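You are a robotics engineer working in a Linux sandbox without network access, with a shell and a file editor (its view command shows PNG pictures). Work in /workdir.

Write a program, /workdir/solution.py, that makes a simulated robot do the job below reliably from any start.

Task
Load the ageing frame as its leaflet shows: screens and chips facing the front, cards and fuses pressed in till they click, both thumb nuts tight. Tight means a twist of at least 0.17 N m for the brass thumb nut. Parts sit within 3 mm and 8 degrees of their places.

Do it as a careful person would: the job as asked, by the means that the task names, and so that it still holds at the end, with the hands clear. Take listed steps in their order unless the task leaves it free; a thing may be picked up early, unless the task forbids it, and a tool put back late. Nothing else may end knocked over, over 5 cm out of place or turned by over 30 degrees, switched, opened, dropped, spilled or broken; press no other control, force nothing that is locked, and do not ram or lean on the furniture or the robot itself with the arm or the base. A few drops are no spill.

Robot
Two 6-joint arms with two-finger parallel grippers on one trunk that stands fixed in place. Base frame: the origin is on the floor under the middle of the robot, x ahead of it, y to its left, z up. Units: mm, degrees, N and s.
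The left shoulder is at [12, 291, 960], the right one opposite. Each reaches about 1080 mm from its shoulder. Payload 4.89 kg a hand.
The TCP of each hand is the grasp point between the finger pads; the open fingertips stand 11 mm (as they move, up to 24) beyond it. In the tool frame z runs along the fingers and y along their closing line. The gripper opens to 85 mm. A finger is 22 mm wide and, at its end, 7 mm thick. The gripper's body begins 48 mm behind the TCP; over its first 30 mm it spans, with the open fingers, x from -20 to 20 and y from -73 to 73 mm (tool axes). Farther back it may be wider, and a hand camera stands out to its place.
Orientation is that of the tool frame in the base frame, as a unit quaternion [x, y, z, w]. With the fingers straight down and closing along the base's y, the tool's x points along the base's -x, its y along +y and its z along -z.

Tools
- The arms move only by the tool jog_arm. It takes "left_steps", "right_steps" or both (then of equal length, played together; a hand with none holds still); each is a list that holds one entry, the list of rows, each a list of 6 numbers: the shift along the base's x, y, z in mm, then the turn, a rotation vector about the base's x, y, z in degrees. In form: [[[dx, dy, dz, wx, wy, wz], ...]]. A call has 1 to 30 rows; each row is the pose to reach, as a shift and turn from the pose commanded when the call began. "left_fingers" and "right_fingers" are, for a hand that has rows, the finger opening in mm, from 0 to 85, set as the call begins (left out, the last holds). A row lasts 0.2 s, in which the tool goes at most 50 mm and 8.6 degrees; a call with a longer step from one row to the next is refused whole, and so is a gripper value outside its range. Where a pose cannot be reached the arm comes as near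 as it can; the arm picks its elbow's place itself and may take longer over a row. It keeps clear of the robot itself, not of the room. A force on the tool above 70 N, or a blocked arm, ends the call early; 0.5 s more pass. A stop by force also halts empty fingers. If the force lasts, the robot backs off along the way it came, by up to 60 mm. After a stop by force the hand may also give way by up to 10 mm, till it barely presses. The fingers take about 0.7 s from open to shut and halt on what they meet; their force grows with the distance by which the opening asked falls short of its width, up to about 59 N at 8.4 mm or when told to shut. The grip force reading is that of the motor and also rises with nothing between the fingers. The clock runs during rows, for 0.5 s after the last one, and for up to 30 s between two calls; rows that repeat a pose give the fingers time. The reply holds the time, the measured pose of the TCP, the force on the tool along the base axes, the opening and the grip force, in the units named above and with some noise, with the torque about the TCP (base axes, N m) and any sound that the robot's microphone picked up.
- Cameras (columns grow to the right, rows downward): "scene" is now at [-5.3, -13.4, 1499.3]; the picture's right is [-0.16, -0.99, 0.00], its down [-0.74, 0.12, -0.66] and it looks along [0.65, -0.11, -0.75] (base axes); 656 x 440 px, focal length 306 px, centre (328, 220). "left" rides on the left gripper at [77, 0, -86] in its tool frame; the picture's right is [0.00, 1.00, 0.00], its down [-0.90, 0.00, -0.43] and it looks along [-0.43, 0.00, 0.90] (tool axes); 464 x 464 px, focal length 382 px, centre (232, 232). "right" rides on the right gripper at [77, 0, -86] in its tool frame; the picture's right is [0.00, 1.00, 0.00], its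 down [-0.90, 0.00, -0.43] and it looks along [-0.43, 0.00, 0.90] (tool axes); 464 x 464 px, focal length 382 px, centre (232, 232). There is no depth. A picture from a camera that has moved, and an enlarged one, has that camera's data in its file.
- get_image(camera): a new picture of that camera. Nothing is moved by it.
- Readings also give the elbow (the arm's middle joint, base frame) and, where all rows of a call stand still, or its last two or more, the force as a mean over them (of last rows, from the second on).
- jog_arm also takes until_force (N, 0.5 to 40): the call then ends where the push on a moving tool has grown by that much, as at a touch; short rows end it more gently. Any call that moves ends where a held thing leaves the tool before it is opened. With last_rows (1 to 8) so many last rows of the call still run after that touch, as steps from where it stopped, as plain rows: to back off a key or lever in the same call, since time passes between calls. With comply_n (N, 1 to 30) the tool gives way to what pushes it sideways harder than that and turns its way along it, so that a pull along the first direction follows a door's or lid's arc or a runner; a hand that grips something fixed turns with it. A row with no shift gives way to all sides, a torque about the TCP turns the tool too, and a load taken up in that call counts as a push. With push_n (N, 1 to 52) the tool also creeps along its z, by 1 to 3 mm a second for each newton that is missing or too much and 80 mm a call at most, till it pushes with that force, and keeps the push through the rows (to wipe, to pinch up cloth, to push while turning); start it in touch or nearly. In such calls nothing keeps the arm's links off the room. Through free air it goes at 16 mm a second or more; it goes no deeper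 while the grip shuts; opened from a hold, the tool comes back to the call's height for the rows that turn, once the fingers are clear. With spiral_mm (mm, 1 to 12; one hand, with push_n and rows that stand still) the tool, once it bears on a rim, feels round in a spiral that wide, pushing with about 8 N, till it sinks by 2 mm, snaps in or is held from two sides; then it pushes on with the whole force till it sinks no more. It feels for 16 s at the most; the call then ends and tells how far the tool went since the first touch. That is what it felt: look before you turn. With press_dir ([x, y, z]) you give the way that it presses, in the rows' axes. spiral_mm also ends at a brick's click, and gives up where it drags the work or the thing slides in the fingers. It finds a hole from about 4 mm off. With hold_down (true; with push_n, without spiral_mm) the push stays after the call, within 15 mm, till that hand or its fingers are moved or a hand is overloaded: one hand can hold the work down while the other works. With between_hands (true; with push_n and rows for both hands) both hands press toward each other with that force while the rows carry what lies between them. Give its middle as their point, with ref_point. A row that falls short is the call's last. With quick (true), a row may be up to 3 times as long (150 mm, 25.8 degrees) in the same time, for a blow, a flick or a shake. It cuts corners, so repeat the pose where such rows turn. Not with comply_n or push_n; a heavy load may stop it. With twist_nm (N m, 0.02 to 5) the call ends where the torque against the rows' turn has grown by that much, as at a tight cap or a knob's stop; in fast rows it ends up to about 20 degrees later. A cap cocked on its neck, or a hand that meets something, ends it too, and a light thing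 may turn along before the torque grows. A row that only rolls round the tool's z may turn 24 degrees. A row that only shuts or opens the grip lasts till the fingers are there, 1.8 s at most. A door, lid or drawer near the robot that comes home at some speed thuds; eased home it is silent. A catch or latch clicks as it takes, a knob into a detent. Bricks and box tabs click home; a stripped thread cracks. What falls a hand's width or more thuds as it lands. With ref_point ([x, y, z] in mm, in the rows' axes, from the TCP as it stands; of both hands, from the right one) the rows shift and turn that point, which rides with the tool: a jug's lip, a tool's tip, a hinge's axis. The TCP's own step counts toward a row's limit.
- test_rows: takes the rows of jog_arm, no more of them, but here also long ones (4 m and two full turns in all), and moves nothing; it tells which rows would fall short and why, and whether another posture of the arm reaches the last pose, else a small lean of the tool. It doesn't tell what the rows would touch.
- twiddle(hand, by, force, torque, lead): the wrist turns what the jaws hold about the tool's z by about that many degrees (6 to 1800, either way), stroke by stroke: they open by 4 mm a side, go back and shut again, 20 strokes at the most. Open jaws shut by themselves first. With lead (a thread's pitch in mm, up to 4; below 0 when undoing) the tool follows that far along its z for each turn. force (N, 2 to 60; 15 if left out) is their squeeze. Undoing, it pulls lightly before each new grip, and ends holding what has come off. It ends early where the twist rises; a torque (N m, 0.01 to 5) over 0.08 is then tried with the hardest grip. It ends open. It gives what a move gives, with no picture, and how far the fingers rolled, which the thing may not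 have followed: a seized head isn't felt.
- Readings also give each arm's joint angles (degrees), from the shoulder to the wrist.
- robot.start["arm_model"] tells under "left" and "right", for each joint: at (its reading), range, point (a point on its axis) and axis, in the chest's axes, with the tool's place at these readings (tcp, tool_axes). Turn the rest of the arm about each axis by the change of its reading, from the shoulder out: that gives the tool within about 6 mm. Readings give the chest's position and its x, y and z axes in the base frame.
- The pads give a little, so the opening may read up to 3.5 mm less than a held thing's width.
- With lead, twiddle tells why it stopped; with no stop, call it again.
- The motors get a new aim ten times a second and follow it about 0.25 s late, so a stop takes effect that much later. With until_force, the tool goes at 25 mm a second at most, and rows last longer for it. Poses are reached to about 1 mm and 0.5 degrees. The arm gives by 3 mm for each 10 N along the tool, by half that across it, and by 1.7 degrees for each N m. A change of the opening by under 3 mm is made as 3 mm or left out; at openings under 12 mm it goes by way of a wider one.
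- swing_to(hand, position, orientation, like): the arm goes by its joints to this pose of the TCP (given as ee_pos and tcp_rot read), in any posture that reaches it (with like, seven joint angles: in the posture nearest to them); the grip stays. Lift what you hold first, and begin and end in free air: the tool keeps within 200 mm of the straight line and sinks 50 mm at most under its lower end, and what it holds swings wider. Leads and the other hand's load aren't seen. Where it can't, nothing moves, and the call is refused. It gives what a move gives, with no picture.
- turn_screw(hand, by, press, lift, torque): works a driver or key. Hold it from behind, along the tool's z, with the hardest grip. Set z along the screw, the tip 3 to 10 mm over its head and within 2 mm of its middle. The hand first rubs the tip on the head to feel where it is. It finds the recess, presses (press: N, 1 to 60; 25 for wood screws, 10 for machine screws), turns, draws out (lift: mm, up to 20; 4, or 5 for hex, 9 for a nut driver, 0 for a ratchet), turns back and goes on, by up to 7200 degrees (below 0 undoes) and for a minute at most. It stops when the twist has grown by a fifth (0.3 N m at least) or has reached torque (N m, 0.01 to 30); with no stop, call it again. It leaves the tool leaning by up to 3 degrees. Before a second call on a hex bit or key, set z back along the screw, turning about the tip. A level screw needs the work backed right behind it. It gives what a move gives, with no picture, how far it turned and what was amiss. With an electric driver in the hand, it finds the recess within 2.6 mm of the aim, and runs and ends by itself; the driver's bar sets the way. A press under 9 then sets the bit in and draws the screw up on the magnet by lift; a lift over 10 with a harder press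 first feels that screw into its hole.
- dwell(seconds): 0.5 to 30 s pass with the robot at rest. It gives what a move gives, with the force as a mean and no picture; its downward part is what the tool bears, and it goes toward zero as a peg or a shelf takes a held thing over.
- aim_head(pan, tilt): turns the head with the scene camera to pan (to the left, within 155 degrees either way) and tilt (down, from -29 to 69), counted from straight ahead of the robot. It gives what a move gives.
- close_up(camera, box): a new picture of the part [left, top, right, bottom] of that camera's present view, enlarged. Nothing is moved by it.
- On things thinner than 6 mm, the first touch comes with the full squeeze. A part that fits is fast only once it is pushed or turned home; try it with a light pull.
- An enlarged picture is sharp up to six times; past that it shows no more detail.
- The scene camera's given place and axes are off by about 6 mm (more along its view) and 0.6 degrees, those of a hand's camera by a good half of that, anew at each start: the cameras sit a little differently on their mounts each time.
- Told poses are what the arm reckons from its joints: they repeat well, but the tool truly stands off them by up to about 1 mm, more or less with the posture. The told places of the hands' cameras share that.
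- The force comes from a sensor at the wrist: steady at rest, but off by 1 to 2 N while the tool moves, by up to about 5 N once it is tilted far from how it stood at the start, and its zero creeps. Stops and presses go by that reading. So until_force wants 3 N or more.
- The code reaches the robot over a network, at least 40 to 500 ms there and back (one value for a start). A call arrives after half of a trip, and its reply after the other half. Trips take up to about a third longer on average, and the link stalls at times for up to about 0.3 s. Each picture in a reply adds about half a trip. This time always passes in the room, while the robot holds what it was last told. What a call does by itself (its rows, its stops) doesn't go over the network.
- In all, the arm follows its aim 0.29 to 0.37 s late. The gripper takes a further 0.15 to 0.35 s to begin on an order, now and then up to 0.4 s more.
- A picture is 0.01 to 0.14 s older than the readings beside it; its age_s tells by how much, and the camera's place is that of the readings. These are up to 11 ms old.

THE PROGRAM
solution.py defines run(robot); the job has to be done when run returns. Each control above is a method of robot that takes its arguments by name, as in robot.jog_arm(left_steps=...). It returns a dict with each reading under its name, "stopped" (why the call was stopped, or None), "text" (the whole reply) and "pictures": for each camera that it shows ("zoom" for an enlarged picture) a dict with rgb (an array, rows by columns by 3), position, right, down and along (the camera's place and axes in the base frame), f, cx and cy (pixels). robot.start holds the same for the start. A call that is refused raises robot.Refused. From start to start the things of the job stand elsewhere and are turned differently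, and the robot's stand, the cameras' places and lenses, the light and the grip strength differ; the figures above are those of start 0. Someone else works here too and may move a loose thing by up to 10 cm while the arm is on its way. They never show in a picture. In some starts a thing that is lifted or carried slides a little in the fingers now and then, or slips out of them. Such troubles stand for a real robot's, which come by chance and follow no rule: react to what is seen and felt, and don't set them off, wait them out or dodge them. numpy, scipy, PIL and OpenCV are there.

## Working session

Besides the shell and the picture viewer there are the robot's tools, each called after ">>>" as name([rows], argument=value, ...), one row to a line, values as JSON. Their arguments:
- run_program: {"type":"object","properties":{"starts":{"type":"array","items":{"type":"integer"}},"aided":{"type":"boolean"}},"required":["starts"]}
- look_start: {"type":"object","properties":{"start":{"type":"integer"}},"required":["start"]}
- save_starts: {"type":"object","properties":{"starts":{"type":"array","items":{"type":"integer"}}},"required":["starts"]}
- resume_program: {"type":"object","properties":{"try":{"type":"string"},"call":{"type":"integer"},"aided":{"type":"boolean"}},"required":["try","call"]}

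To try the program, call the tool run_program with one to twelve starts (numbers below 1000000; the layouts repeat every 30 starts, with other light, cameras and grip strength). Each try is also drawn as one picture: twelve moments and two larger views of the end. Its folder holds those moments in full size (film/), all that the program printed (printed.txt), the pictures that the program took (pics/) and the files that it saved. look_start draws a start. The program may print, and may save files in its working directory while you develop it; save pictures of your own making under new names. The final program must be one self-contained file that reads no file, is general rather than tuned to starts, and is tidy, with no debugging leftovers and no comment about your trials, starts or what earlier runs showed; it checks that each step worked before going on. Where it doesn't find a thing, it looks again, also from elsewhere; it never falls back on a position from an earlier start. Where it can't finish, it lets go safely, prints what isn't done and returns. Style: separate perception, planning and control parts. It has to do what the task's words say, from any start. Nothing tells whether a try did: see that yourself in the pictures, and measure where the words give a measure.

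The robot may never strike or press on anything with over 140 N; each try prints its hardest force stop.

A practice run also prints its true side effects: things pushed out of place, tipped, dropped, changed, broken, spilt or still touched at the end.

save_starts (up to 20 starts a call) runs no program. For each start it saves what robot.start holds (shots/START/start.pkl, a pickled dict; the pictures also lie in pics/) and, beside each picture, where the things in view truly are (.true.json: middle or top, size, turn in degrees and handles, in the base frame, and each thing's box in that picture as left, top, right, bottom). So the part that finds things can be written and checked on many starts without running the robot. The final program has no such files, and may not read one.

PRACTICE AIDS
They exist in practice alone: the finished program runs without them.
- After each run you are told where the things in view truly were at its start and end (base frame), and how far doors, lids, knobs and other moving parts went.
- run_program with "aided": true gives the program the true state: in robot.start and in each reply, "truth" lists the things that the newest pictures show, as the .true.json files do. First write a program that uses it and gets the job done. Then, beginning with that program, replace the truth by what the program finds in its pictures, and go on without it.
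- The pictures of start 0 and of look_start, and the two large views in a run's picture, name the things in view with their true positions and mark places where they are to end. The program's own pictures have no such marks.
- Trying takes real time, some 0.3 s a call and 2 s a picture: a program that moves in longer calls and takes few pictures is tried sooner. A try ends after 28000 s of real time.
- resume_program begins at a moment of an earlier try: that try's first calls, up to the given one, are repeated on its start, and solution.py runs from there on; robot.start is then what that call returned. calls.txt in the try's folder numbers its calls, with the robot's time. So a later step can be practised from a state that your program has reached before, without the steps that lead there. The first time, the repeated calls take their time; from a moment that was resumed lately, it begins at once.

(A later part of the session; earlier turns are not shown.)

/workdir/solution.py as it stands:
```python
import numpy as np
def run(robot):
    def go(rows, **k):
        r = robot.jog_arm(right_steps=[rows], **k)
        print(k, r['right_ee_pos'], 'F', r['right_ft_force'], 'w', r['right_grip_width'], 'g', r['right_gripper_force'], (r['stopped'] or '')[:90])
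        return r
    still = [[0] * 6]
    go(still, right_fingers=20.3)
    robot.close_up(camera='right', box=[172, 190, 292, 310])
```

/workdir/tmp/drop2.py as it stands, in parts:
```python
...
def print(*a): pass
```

```bash
cd /workdir && cat > tmp/stress.py <<'E'
import numpy as np
from scipy.spatial.transform import Rotation as R
N = 700
def run(robot):
    rng = np.random.default_rng(int(abs(robot.start['right_ee_pos'][0] * 10)))
    S = {'r': robot.start}
    out = open('stress.txt', 'w')
    def pose():
        return np.array(S['r']['right_ee_pos']), R.from_quat(S['r']['right_tcp_rot'])
    def go(p, q, stride, extra=0, **k):
        p0, q0 = pose(); d = np.r_[p - p0, np.degrees((q * q0.inv()).as_rotvec())]
        n = int(max(np.ceil(np.linalg.norm(d[:3]) / stride), np.ceil(np.linalg.norm(d[3:]) / 8), 1))
        rows = [(d * (i + 1) / n).round(3).tolist() for i in range(n)]
        rows += rows[-1:] * extra
        S['r'] = robot.jog_arm(right_steps=[rows[:30]], **k); return S['r']
    def fingers(w):
        S['r'] = robot.jog_arm(right_steps=[[[0] * 6]], right_fingers=w); return S['r']
    def att(yaw): return R.from_euler('z', yaw, degrees=True) * R.from_quat([0, 1, 0, 0])
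    def find(near):
        T = [t for t in robot.get_image(camera='scene')['truth'] + robot.get_image(camera='right')['truth'] if 'fuse' in t['name'] and t['centre'][2] < 744]
        if not T: return None
        t = min(T, key=lambda t: np.linalg.norm(np.array(t['centre']) - near))
        yaw = (t['yaw'] + 90 + 90) % 180 - 90
        return np.array(t['centre'], float), yaw
    def start_at(near):
        f = find(near)
        if f is None: return None
        c, yaw = f
        go(np.r_[c[:2], 830], att(yaw), 30, 1, right_fingers=25); go(np.r_[c[:2], 775], att(yaw), 15, 1)
        return c, yaw
    f = start_at(np.array([900, -520, 743.0]))
    stats = {}
    for k in range(N):
        if f is None: print('lost'); break
        c, yaw = f
        variant = VARIANTS[k % len(VARIANTS)]
        q = att(yaw + rng.uniform(-2, 2)); off = q.apply([rng.uniform(-3, 3), rng.uniform(-0.9, 0.9), 0])
        go(np.r_[c[:2] + off[:2], 768.5 + rng.uniform(0, 1)], q, 8, 1)
        p, q = pose()
        r0 = go(np.r_[p[:2], 761], q, 1.0, until_force=4)
        if variant == 'lift': go(pose()[0] + [0, 0, 1.0], pose()[1], 3)
        worst, stop = 0, None
        for w in {'direct': (0,), 'lift': (0,), 'steps': (21.5, 17.8, 0)}[variant]:
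            r = fingers(w); worst = max(worst, np.linalg.norm(r.get('right_mean force', [0]))); stop = stop or r['stopped']
            if stop: break
        out.write(f"{k} {variant} z {r0['right_ee_pos'][2]} F0 {r0['right_ft_force'][2]} m {worst:.1f} w {r['right_grip_width']} {stop}\n"); out.flush()
        s = stats.setdefault(variant, [0, 0]); s[0] += 1; s[1] += bool(stop)
        fingers(25)
        if stop or not 18 < r['right_grip_width'] < 20 or k % 40 == 39:
            go(pose()[0] + [0, 0, 70], pose()[1], 15, 1); f = start_at(c)
    print(stats)
VARIANTS = ['direct']
E
cp tmp/stress.py solution.py
```

```text
(no output)
```

>>> run_program(starts=[360,423], aided=true)

```text
start 360: the program ran to its end; ended at 11588 s after 4864 calls; force stops 2, the hardest at 308 N; side effects: none; picture: runs/054_start360/film.png
truly, at the start (base frame, mm): brown module cradle middle [517.0, -243.0, 766.0], turned 160.0 degrees; burn-in display middle [423.0, -120.0, 774.0], turned -45.0 degrees; brown module cradle middle [563.0, 57.0, 766.0], turned -47.0 degrees; burn-in display middle [447.0, -96.0, 774.0], turned -45.0 degrees; brown module cradle middle [671.0, 185.0, 766.0], turned 90.0 degrees; burn-in display middle [471.0, -72.0, 774.0], turned -45.0 degrees; brown module cradle middle [643.0, 98.0, 766.0], turned -47.0 degrees; burn-in display middle [495.0, -48.0, 774.0], turned -45.0 degrees; red clamp bar middle [767.0, -87.0, 744.0], turned -46.0 degrees; purple blade fuse middle [693.0, -394.0, 743.0], turned 154.0 degrees; green driver card middle [848.0, -323.0, 766.0], turned -45.0 degrees; purple blade fuse middle [779.0, -467.0, 743.0], turned -172.0 degrees; green driver card middle [872.0, -299.0, 766.0], turned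 -45.0 degrees; purple blade fuse middle [757.0, -383.0, 747.0], turned -42.0 degrees; green driver card middle [920.0, -251.0, 766.0], turned -45.0 degrees; purple blade fuse middle [800.0, -353.0, 755.0], turned -45.0 degrees
truly, at the end (base frame, mm): brown module cradle middle [517.0, -243.0, 766.0], turned 160.0 degrees; burn-in display middle [423.0, -120.0, 774.0], turned -45.0 degrees; brown module cradle middle [563.0, 57.0, 766.0], turned -47.0 degrees; burn-in display middle [447.0, -96.0, 774.0], turned -45.0 degrees; brown module cradle middle [671.0, 185.0, 766.0], turned 90.0 degrees; burn-in display middle [471.0, -72.0, 774.0], turned -45.0 degrees; brown module cradle middle [643.0, 98.0, 766.0], turned -47.0 degrees; burn-in display middle [495.0, -48.0, 774.0], turned -45.0 degrees; red clamp bar middle [767.0, -87.0, 744.0], turned -46.0 degrees; purple blade fuse middle [1011.0, -571.0, 743.0], turned 45.0 degrees; green driver card middle [848.0, -323.0, 766.0], turned -45.0 degrees; green driver card middle [872.0, -299.0, 766.0], turned -45.0 degrees; green driver card middle [920.0, -251.0, 766.0], turned -45.0 degrees; green driver card middle [944.0, -227.0, 766.0], turned -45.0 degrees; blue pattern card middle [896.0, -275.0, 766.0], turned -45.0 degrees; brass thumb nut middle [608.0, -329.0, 747.0], turned -52.0 degrees
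{'direct': [700, 2]}

start 423: the program ran to its end; ended at 1076 s after 699 calls; force stops 1, the hardest at 353 N; side effects: ag fuse1 is still touched; picture: runs/054_start423/film.png
truly, at the start (base frame, mm): brown module cradle middle [531.0, 3.0, 766.0], turned 135.0 degrees; burn-in display middle [423.0, -120.0, 774.0], turned -45.0 degrees; brown module cradle middle [576.0, 42.0, 766.0], turned 138.0 degrees; burn-in display middle [447.0, -96.0, 774.0], turned -45.0 degrees; brown module cradle middle [395.0, -37.0, 766.0], turned 36.0 degrees; burn-in display middle [471.0, -72.0, 774.0], turned -45.0 degrees; brown module cradle middle [610.0, 126.0, 766.0], turned -58.0 degrees; burn-in display middle [495.0, -48.0, 774.0], turned -45.0 degrees; red clamp bar middle [773.0, -39.0, 744.0], turned 139.0 degrees; purple blade fuse middle [728.0, -425.0, 755.0], turned -45.0 degrees; green driver card middle [848.0, -323.0, 766.0], turned -45.0 degrees; purple blade fuse middle [784.0, -460.0, 743.0], turned 64.0 degrees; green driver card middle [872.0, -299.0, 766.0], turned -45.0 degrees; purple blade fuse middle [781.0, -402.0, 745.0], turned 169.0 degrees; green driver card middle [920.0, -251.0, 766.0], turned -45.0 degrees; purple blade fuse middle [800.0, -353.0, 755.0], turned -45.0 degrees
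truly, at the end (base frame, mm): brown module cradle middle [531.0, 3.0, 766.0], turned 135.0 degrees; burn-in display middle [423.0, -120.0, 774.0], turned -45.0 degrees; brown module cradle middle [576.0, 42.0, 766.0], turned 138.0 degrees; burn-in display middle [447.0, -96.0, 774.0], turned -45.0 degrees; brown module cradle middle [395.0, -37.0, 766.0], turned 36.0 degrees; burn-in display middle [471.0, -72.0, 774.0], turned -45.0 degrees; brown module cradle middle [610.0, 126.0, 766.0], turned -58.0 degrees; burn-in display middle [495.0, -48.0, 774.0], turned -45.0 degrees; red clamp bar middle [773.0, -39.0, 744.0], turned 139.0 degrees; purple blade fuse middle [728.0, -425.0, 755.0], turned -45.0 degrees; green driver card middle [848.0, -323.0, 766.0], turned -45.0 degrees; purple blade fuse middle [802.0, -468.0, 907.0], turned -16.0 degrees; green driver card middle [872.0, -299.0, 766.0], turned -45.0 degrees; purple blade fuse middle [781.0, -402.0, 745.0], turned 169.0 degrees; green driver card middle [920.0, -251.0, 766.0], turned -45.0 degrees; purple blade fuse middle [800.0, -353.0, 755.0], turned -45.0 degrees
lost
{'direct': [168, 1]}
```

```bash
cd /workdir && for s in 360 423; do echo == $s; grep -n -B2 -A2 "limit" runs/054_start$s/stress.txt | cut -c1-150; awk '{w=int($10+0.5); c[w]++} END{for(k in c) printf "w%s:%d ", k,c[k]; print ""}' runs/054_start$s/stress.txt; awk '{z=$4; c[z]++} END{for(k in c) printf "z%s:%d ", k,c[k]; print ""}' runs/054_start$s/stress.txt;  sort -k8 -n -r runs/054_start$s/stress.txt | head -5 | cut -c1-60; done
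```

```text
== 360
164-163 direct z 763.6 F0 0.8 m 1.3 w 18.9 None
165-164 direct z 763.6 F0 1.5 m 1.7 w 18.9 None
166:165 direct z 763.6 F0 0.7 m 3.5 w 0.0 stopped in row 1 (right hand): the force on the tool passed its limit at 234 N (the readings are from after 
167-166 direct z 764.0 F0 1.8 m 2.0 w 18.9 None
168-167 direct z 763.8 F0 1.2 m 1.7 w 18.9 None
--
295-294 direct z 763.6 F0 0.6 m 1.2 w 18.9 None
296-295 direct z 763.5 F0 1.7 m 1.8 w 18.9 None
297:296 direct z 763.5 F0 1.1 m 5.3 w 33.6 stopped in row 1 (right hand): the force on the tool passed its limit at 308 N (the readings are from after
298-297 direct z 800.4 F0 0.6 m 1.1 w 33.6 None
299-298 direct z 810.8 F0 1.2 m 1.7 w 33.6 None
w0:1 w19:294 w20:1 w31:29 w32:149 w33:146 w34:80 
z828.4:8 z825.6:17 z827.9:10 z826.1:4 z830.3:5 z826.2:5 z829.0:4 z825.7:7 z830.4:3 z828.5:7 z830.5:4 z831.0:2 z825.8:9 z826.3:2 z828.6:1 z829.1:6 z763.3:1 z828.7:4 z830.6:5 z826.4:5 z831.1:2 z829.2:10 z825.9:13 z823.6:1 z820.8:1 z763.4:12 z826.5:3 z830.7:1 z827.0:3 z828.8:6 z831.2:3 z829.3:14 z800.4:1 z764.0:1 z763.5:65 z831.3:2 z828.9:7 z827.1:2 z826.6:7 z830.8:3 z829.4:10 z763.6:107 z830.9:2 z831.4:2 z826.7:1 z829.5:7 z827.2:3 z763.7:71 z831.5:1 z825.0:1 z829.6:14 z827.3:5 z826.8:5 z763.8:30 z826.9:1 z825.1:4 z829.7:7 z827.4:6 z763.9:10 z831.7:1 z825.2:4 z824.7:1 z828.0:6 z827.5:17 z829.8:12 z825.3:4 z830.0:8 z827.6:9 z829.9:9 z828.1:7 z810.8:1 z827.7:14 z828.2:7 z830.1:6 z825.4:5 z830.2:4 z827.8:8 z826.0:9 z828.3:6 z825.5:9 
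296 direct z 763.5 F0 1.1 m 5.3 w 33.6 stopped in row 1 (rig
165 direct z 763.6 F0 0.7 m 3.5 w 0.0 stopped in row 1 (righ
413 direct z 829.5 F0 2.7 m 3.3 w 33.2 None
458 direct z 825.8 F0 2.4 m 3.2 w 32.8 None
549 direct z 830.1 F0 1.3 m 3.1 w 32.3 None
== 423
166-165 direct z 763.4 F0 0.8 m 1.1 w 18.9 None
167-166 direct z 763.2 F0 1.2 m 1.1 w 19.2 None
168:167 direct z 763.5 F0 0.8 m 3.9 w 38.7 stopped in row 1 (right hand): the force on the tool passed its limit at 353 N (the readings are from after
w19:167 w39:1 
z763.1:3 z763.2:11 z763.3:24 z763.4:58 z763.5:40 z763.6:26 z763.7:5 z763.8:1 
167 direct z 763.5 F0 0.8 m 3.9 w 38.7 stopped in row 1 (rig
40 direct z 763.6 F0 1.4 m 1.3 w 18.9 None
144 direct z 763.5 F0 0.8 m 1.3 w 19.2 None
80 direct z 763.1 F0 1.2 m 1.2 w 19.2 None
43 direct z 763.5 F0 0.7 m 1.2 w 19.2 None
```

```bash
cd /workdir
python3 - <<'E'
s=open('/workdir/tmp/stress.py').read()
s=s.replace("import numpy as np\n","import numpy as np, time\n").replace("N = 700","N = 1100")
s=s.replace("    stats = {}\n","    stats = {}; t0 = time.time()\n    VARIANTS = ['lift'] if f[0][0] < 781 else ['steps']\n").replace("VARIANTS = ['direct']\n","")
s=s.replace("        c, yaw = f\n        variant","        if time.time() - t0 > 1700: break\n        c, yaw = f\n        variant")
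s=s.replace("q = att(yaw + rng.uniform(-2, 2)); off = q.apply([rng.uniform(-3, 3), rng.uniform(-0.9, 0.9), 0])","u = rng.uniform((-2, -3, -0.9), (2, 3, 0.9)); q = att(yaw + u[0]); off = q.apply([u[1], u[2], 0])")
s=s.replace("[0, 0, 1.0], pose()[1], 3)","[0, 0, 1.2], pose()[1], 3)")
s=s.replace("w {r['right_grip_width']} {stop}","w {r['right_grip_width']} z1 {r['right_ee_pos'][2]} {u.round(2)} {stop}")
s=s.replace("        fingers(25)\n","        fingers(25)\n        if stop and r['right_grip_width'] > 22: print('stuck'); break\n")
open('/workdir/tmp/stress.py','w').write(s)
E
cp tmp/stress.py solution.py; sed -n 33,62p solution.py
```

```text
    VARIANTS = ['lift'] if f[0][0] < 781 else ['steps']
    for k in range(N):
        if f is None: print('lost'); break
        if time.time() - t0 > 1700: break
        c, yaw = f
        variant = VARIANTS[k % len(VARIANTS)]
        u = rng.uniform((-2, -3, -0.9), (2, 3, 0.9)); q = att(yaw + u[0]); off = q.apply([u[1], u[2], 0])
        go(np.r_[c[:2] + off[:2], 768.5 + rng.uniform(0, 1)], q, 8, 1)
        p, q = pose()
        r0 = go(np.r_[p[:2], 761], q, 1.0, until_force=4)
        if variant == 'lift': go(pose()[0] + [0, 0, 1.2], pose()[1], 3)
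        worst, stop = 0, None
        for w in {'direct': (0,), 'lift': (0,), 'steps': (21.5, 17.8, 0)}[variant]:
            r = fingers(w); worst = max(worst, np.linalg.norm(r.get('right_mean force', [0]))); stop = stop or r['stopped']
            if stop: break
        out.write(f"{k} {variant} z {r0['right_ee_pos'][2]} F0 {r0['right_ft_force'][2]} m {worst:.1f} w {r['right_grip_width']} z1 {r['right_ee_pos'][2]} {u.round(2)} {stop}\n"); out.flush()
        s = stats.setdefault(variant, [0, 0]); s[0] += 1; s[1] += bool(stop)
        fingers(25)
        if stop and r['right_grip_width'] > 22: print('stuck'); break
        if stop or not 18 < r['right_grip_width'] < 20 or k % 40 == 39:
            go(pose()[0] + [0, 0, 70], pose()[1], 15, 1); f = start_at(c)
    print(stats)
```

>>> run_program(starts=[360,423], aided=true)

```text
start 360: the program ran to its end; ended at 2695 s after 1779 calls; force stops 0; side effects: none; picture: runs/055_start360/film.png
truly, at the start (base frame, mm): brown module cradle middle [517.0, -243.0, 766.0], turned 160.0 degrees; burn-in display middle [423.0, -120.0, 774.0], turned -45.0 degrees; brown module cradle middle [563.0, 57.0, 766.0], turned -47.0 degrees; burn-in display middle [447.0, -96.0, 774.0], turned -45.0 degrees; brown module cradle middle [671.0, 185.0, 766.0], turned 90.0 degrees; burn-in display middle [471.0, -72.0, 774.0], turned -45.0 degrees; brown module cradle middle [643.0, 98.0, 766.0], turned -47.0 degrees; burn-in display middle [495.0, -48.0, 774.0], turned -45.0 degrees; red clamp bar middle [767.0, -87.0, 744.0], turned -46.0 degrees; purple blade fuse middle [693.0, -394.0, 743.0], turned 154.0 degrees; green driver card middle [848.0, -323.0, 766.0], turned -45.0 degrees; purple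 blade fuse middle [779.0, -467.0, 743.0], turned -172.0 degrees; green driver card middle [872.0, -299.0, 766.0], turned -45.0 degrees; purple blade fuse middle [757.0, -383.0, 747.0], turned -42.0 degrees; green driver card middle [920.0, -251.0, 766.0], turned -45.0 degrees; purple blade fuse middle [800.0, -353.0, 755.0], turned -45.0 degrees
truly, at the end (base frame, mm): brown module cradle middle [517.0, -243.0, 766.0], turned 160.0 degrees; burn-in display middle [423.0, -120.0, 774.0], turned -45.0 degrees; brown module cradle middle [563.0, 57.0, 766.0], turned -47.0 degrees; burn-in display middle [447.0, -96.0, 774.0], turned -45.0 degrees; brown module cradle middle [671.0, 185.0, 766.0], turned 90.0 degrees; burn-in display middle [471.0, -72.0, 774.0], turned -45.0 degrees; brown module cradle middle [643.0, 98.0, 766.0], turned -47.0 degrees; burn-in display middle [495.0, -48.0, 774.0], turned -45.0 degrees; red clamp bar middle [767.0, -87.0, 744.0], turned -46.0 degrees; purple blade fuse middle [693.0, -394.0, 743.0], turned 154.0 degrees; green driver card middle [848.0, -323.0, 766.0], turned -45.0 degrees; purple blade fuse middle [779.0, -458.0, 743.0], turned -173.0 degrees; green driver card middle [872.0, -299.0, 766.0], turned -45.0 degrees; purple blade fuse middle [757.0, -383.0, 747.0], turned -42.0 degrees; green driver card middle [920.0, -251.0, 766.0], turned -45.0 degrees; green driver card middle [944.0, -227.0, 766.0], turned -45.0 degrees
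{'lift': [347, 0]}

start 423: the program ran to its end; ended at 2532 s after 1704 calls; force stops 1, the hardest at 70 N; side effects: none; picture: runs/055_start423/film.png
truly, at the start (base frame, mm): brown module cradle middle [531.0, 3.0, 766.0], turned 135.0 degrees; burn-in display middle [423.0, -120.0, 774.0], turned -45.0 degrees; brown module cradle middle [576.0, 42.0, 766.0], turned 138.0 degrees; burn-in display middle [447.0, -96.0, 774.0], turned -45.0 degrees; brown module cradle middle [395.0, -37.0, 766.0], turned 36.0 degrees; burn-in display middle [471.0, -72.0, 774.0], turned -45.0 degrees; brown module cradle middle [610.0, 126.0, 766.0], turned -58.0 degrees; burn-in display middle [495.0, -48.0, 774.0], turned -45.0 degrees; red clamp bar middle [773.0, -39.0, 744.0], turned 139.0 degrees; purple blade fuse middle [728.0, -425.0, 755.0], turned -45.0 degrees; green driver card middle [848.0, -323.0, 766.0], turned -45.0 degrees; purple blade fuse middle [784.0, -460.0, 743.0], turned 64.0 degrees; green driver card middle [872.0, -299.0, 766.0], turned -45.0 degrees; purple blade fuse middle [781.0, -402.0, 745.0], turned 169.0 degrees; green driver card middle [920.0, -251.0, 766.0], turned -45.0 degrees; purple blade fuse middle [800.0, -353.0, 755.0], turned -45.0 degrees
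truly, at the end (base frame, mm): brown module cradle middle [531.0, 3.0, 766.0], turned 135.0 degrees; burn-in display middle [423.0, -120.0, 774.0], turned -45.0 degrees; brown module cradle middle [576.0, 42.0, 766.0], turned 138.0 degrees; burn-in display middle [447.0, -96.0, 774.0], turned -45.0 degrees; brown module cradle middle [395.0, -37.0, 766.0], turned 36.0 degrees; burn-in display middle [471.0, -72.0, 774.0], turned -45.0 degrees; brown module cradle middle [610.0, 126.0, 766.0], turned -58.0 degrees; burn-in display middle [495.0, -48.0, 774.0], turned -45.0 degrees; red clamp bar middle [773.0, -39.0, 744.0], turned 139.0 degrees; purple blade fuse middle [728.0, -425.0, 755.0], turned -45.0 degrees; green driver card middle [848.0, -323.0, 766.0], turned -45.0 degrees; purple blade fuse middle [746.0, -466.0, 743.0], turned 8.0 degrees; green driver card middle [872.0, -299.0, 766.0], turned -45.0 degrees; purple blade fuse middle [781.0, -402.0, 745.0], turned 169.0 degrees; green driver card middle [920.0, -251.0, 766.0], turned -45.0 degrees; green driver card middle [944.0, -227.0, 766.0], turned -45.0 degrees
{'steps': [266, 16]}
```

```bash
cd /workdir; grep -v "None$" runs/055_start423/stress.txt | cut -c1-175 | head -20; for s in 360 423; do awk '{w=int($10*2+0.5)/2; c[w]++} END{for(k in c) printf "w%s:%d ", k,c[k]; print ""}' runs/055_start$s/stress.txt; awk '{d=sprintf("%.1f",$12-$4); c[d]++} END{for(k in c) printf "dz%s:%d ", k,c[k]; print ""}' runs/055_start$s/stress.txt;  sort -k8 -n -r runs/055_start$s/stress.txt | head -3 | cut -c1-80; done; uptime
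```

```text
31 steps z 763.3 F0 1.0 m 0.6 w 19.2 z1 763.6 [-0.29 -1.04  0.64] stopped in row 1 (right hand): the held thing left the tool; the commanded pose is now the measured one
39 steps z 763.4 F0 0.9 m 0.5 w 18.9 z1 763.7 [0.95 0.14 0.84] stopped in row 1 (right hand): the held thing left the tool; the commanded pose is now the measured one
56 steps z 763.3 F0 0.8 m 0.6 w 18.9 z1 763.7 [-0.59 -1.38 -0.65] stopped in row 1 (right hand): the held thing left the tool; the commanded pose is now the measured one
60 steps z 763.5 F0 0.8 m 0.6 w 18.9 z1 763.8 [-0.63 -1.57  0.85] stopped in row 1 (right hand): the held thing left the tool; the commanded pose is now the measured one
81 steps z 763.4 F0 0.2 m 0.4 w 18.9 z1 763.7 [ 0.22 -2.28  0.29] stopped in row 1 (right hand): the held thing left the tool; the commanded pose is now the measured one
85 steps z 763.4 F0 0.6 m 0.4 w 19.2 z1 763.7 [-1.87  1.2   0.5 ] stopped in row 1 (right hand): the held thing left the tool; the commanded pose is now the measured one
117 steps z 763.3 F0 1.2 m 1.0 w 19.2 z1 763.6 [-1.57  2.63 -0.4 ] stopped in row 1 (right hand): the held thing left the tool; the commanded pose is now the measured one
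125 steps z 763.5 F0 0.7 m 4.9 w 17.6 z1 763.9 [ 1.13  2.04 -0.59] stopped in row 1 (right hand): the force on the tool passed its limit at 70 N (the readings are from after t
132 steps z 763.4 F0 1.2 m 1.1 w 18.9 z1 763.7 [ 0.79 -2.45 -0.05] stopped in row 1 (right hand): the held thing left the tool; the commanded pose is now the measured one
141 steps z 763.6 F0 0.7 m 1.3 w 19.2 z1 764.0 [-0.6   0.44 -0.79] stopped in row 1 (right hand): the held thing left the tool; the commanded pose is now the measured one
144 steps z 763.5 F0 1.0 m 1.2 w 18.9 z1 763.9 [-1.79 -0.51 -0.59] stopped in row 1 (right hand): the held thing left the tool; the commanded pose is now the measured one
166 steps z 763.4 F0 0.7 m 1.3 w 19.2 z1 763.7 [ 1.56  0.31 -0.4 ] stopped in row 1 (right hand): the held thing left the tool; the commanded pose is now the measured one
193 steps z 763.5 F0 0.6 m 1.0 w 19.2 z1 763.9 [-0.7   0.45 -0.45] stopped in row 1 (right hand): the held thing left the tool; the commanded pose is now the measured one
216 steps z 763.4 F0 1.1 m 1.2 w 19.2 z1 763.8 [ 0.24  0.2  -0.05] stopped in row 1 (right hand): the held thing left the tool; the commanded pose is now the measured one
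231 steps z 763.3 F0 1.0 m 1.1 w 18.9 z1 763.6 [ 0.77 -2.88  0.88] stopped in row 1 (right hand): the held thing left the tool; the commanded pose is now the measured one
234 steps z 763.4 F0 0.6 m 1.0 w 18.9 z1 763.7 [1.46 1.01 0.56] stopped in row 1 (right hand): the held thing left the tool; the commanded pose is now the measured one
w19.5:1 w19:346 
dz1.0:55 dz1.1:80 dz0.7:3 dz1.2:89 dz1.3:37 dz0.8:15 dz1.4:12 dz0.9:44 dz1.5:4 dz1.6:2 dz0.1:1 dz0.3:5 
282 lift z 763.9 F0 4.9 m 4.4 w 18.9 z1 764.0 [-1.88 -1.91 -0.87] None
323 lift z 763.6 F0 5.2 m 3.9 w 18.9 z1 763.9 [-1.84 -0.55 -0.36] None
102 lift z 763.4 F0 4.1 m 3.8 w 19.1 z1 763.7 [ 1.98 -2.08  0.13] None
w17.5:1 w19:265 
dz0.4:37 dz0.5:2 dz0.7:1 dz0.2:13 dz0.3:213 
125 steps z 763.5 F0 0.7 m 4.9 w 17.6 z1 763.9 [ 1.13  2.04 -0.59] stopped in ro
187 steps z 763.4 F0 0.8 m 3.4 w 19.2 z1 763.8 [-0.4   1.36 -0.07] None
143 steps z 763.3 F0 0.7 m 2.8 w 18.9 z1 763.7 [ 1.04  2.62 -0.28] None
 04:00:19 up 1 day,  5:13,  0 users,  load average: 0.08, 0.06, 0.02
```

```bash
cd /workdir && python3 - <<'E'
s=open('/workdir/tmp/stress.py').read()
s=s.replace("VARIANTS = ['lift'] if f[0][0] < 781 else ['steps']","VARIANTS = ['lift']").replace("> 1700","> 1300")
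s=s.replace("np.random.default_rng(int(abs(robot.start['right_ee_pos'][0] * 10)))","np.random.default_rng(int(robot.start['pictures']['scene']['rgb'].sum()))")
open('/workdir/tmp/stress.py','w').write(s)
E
cp tmp/stress.py solution.py
```

```text
(no output)
```

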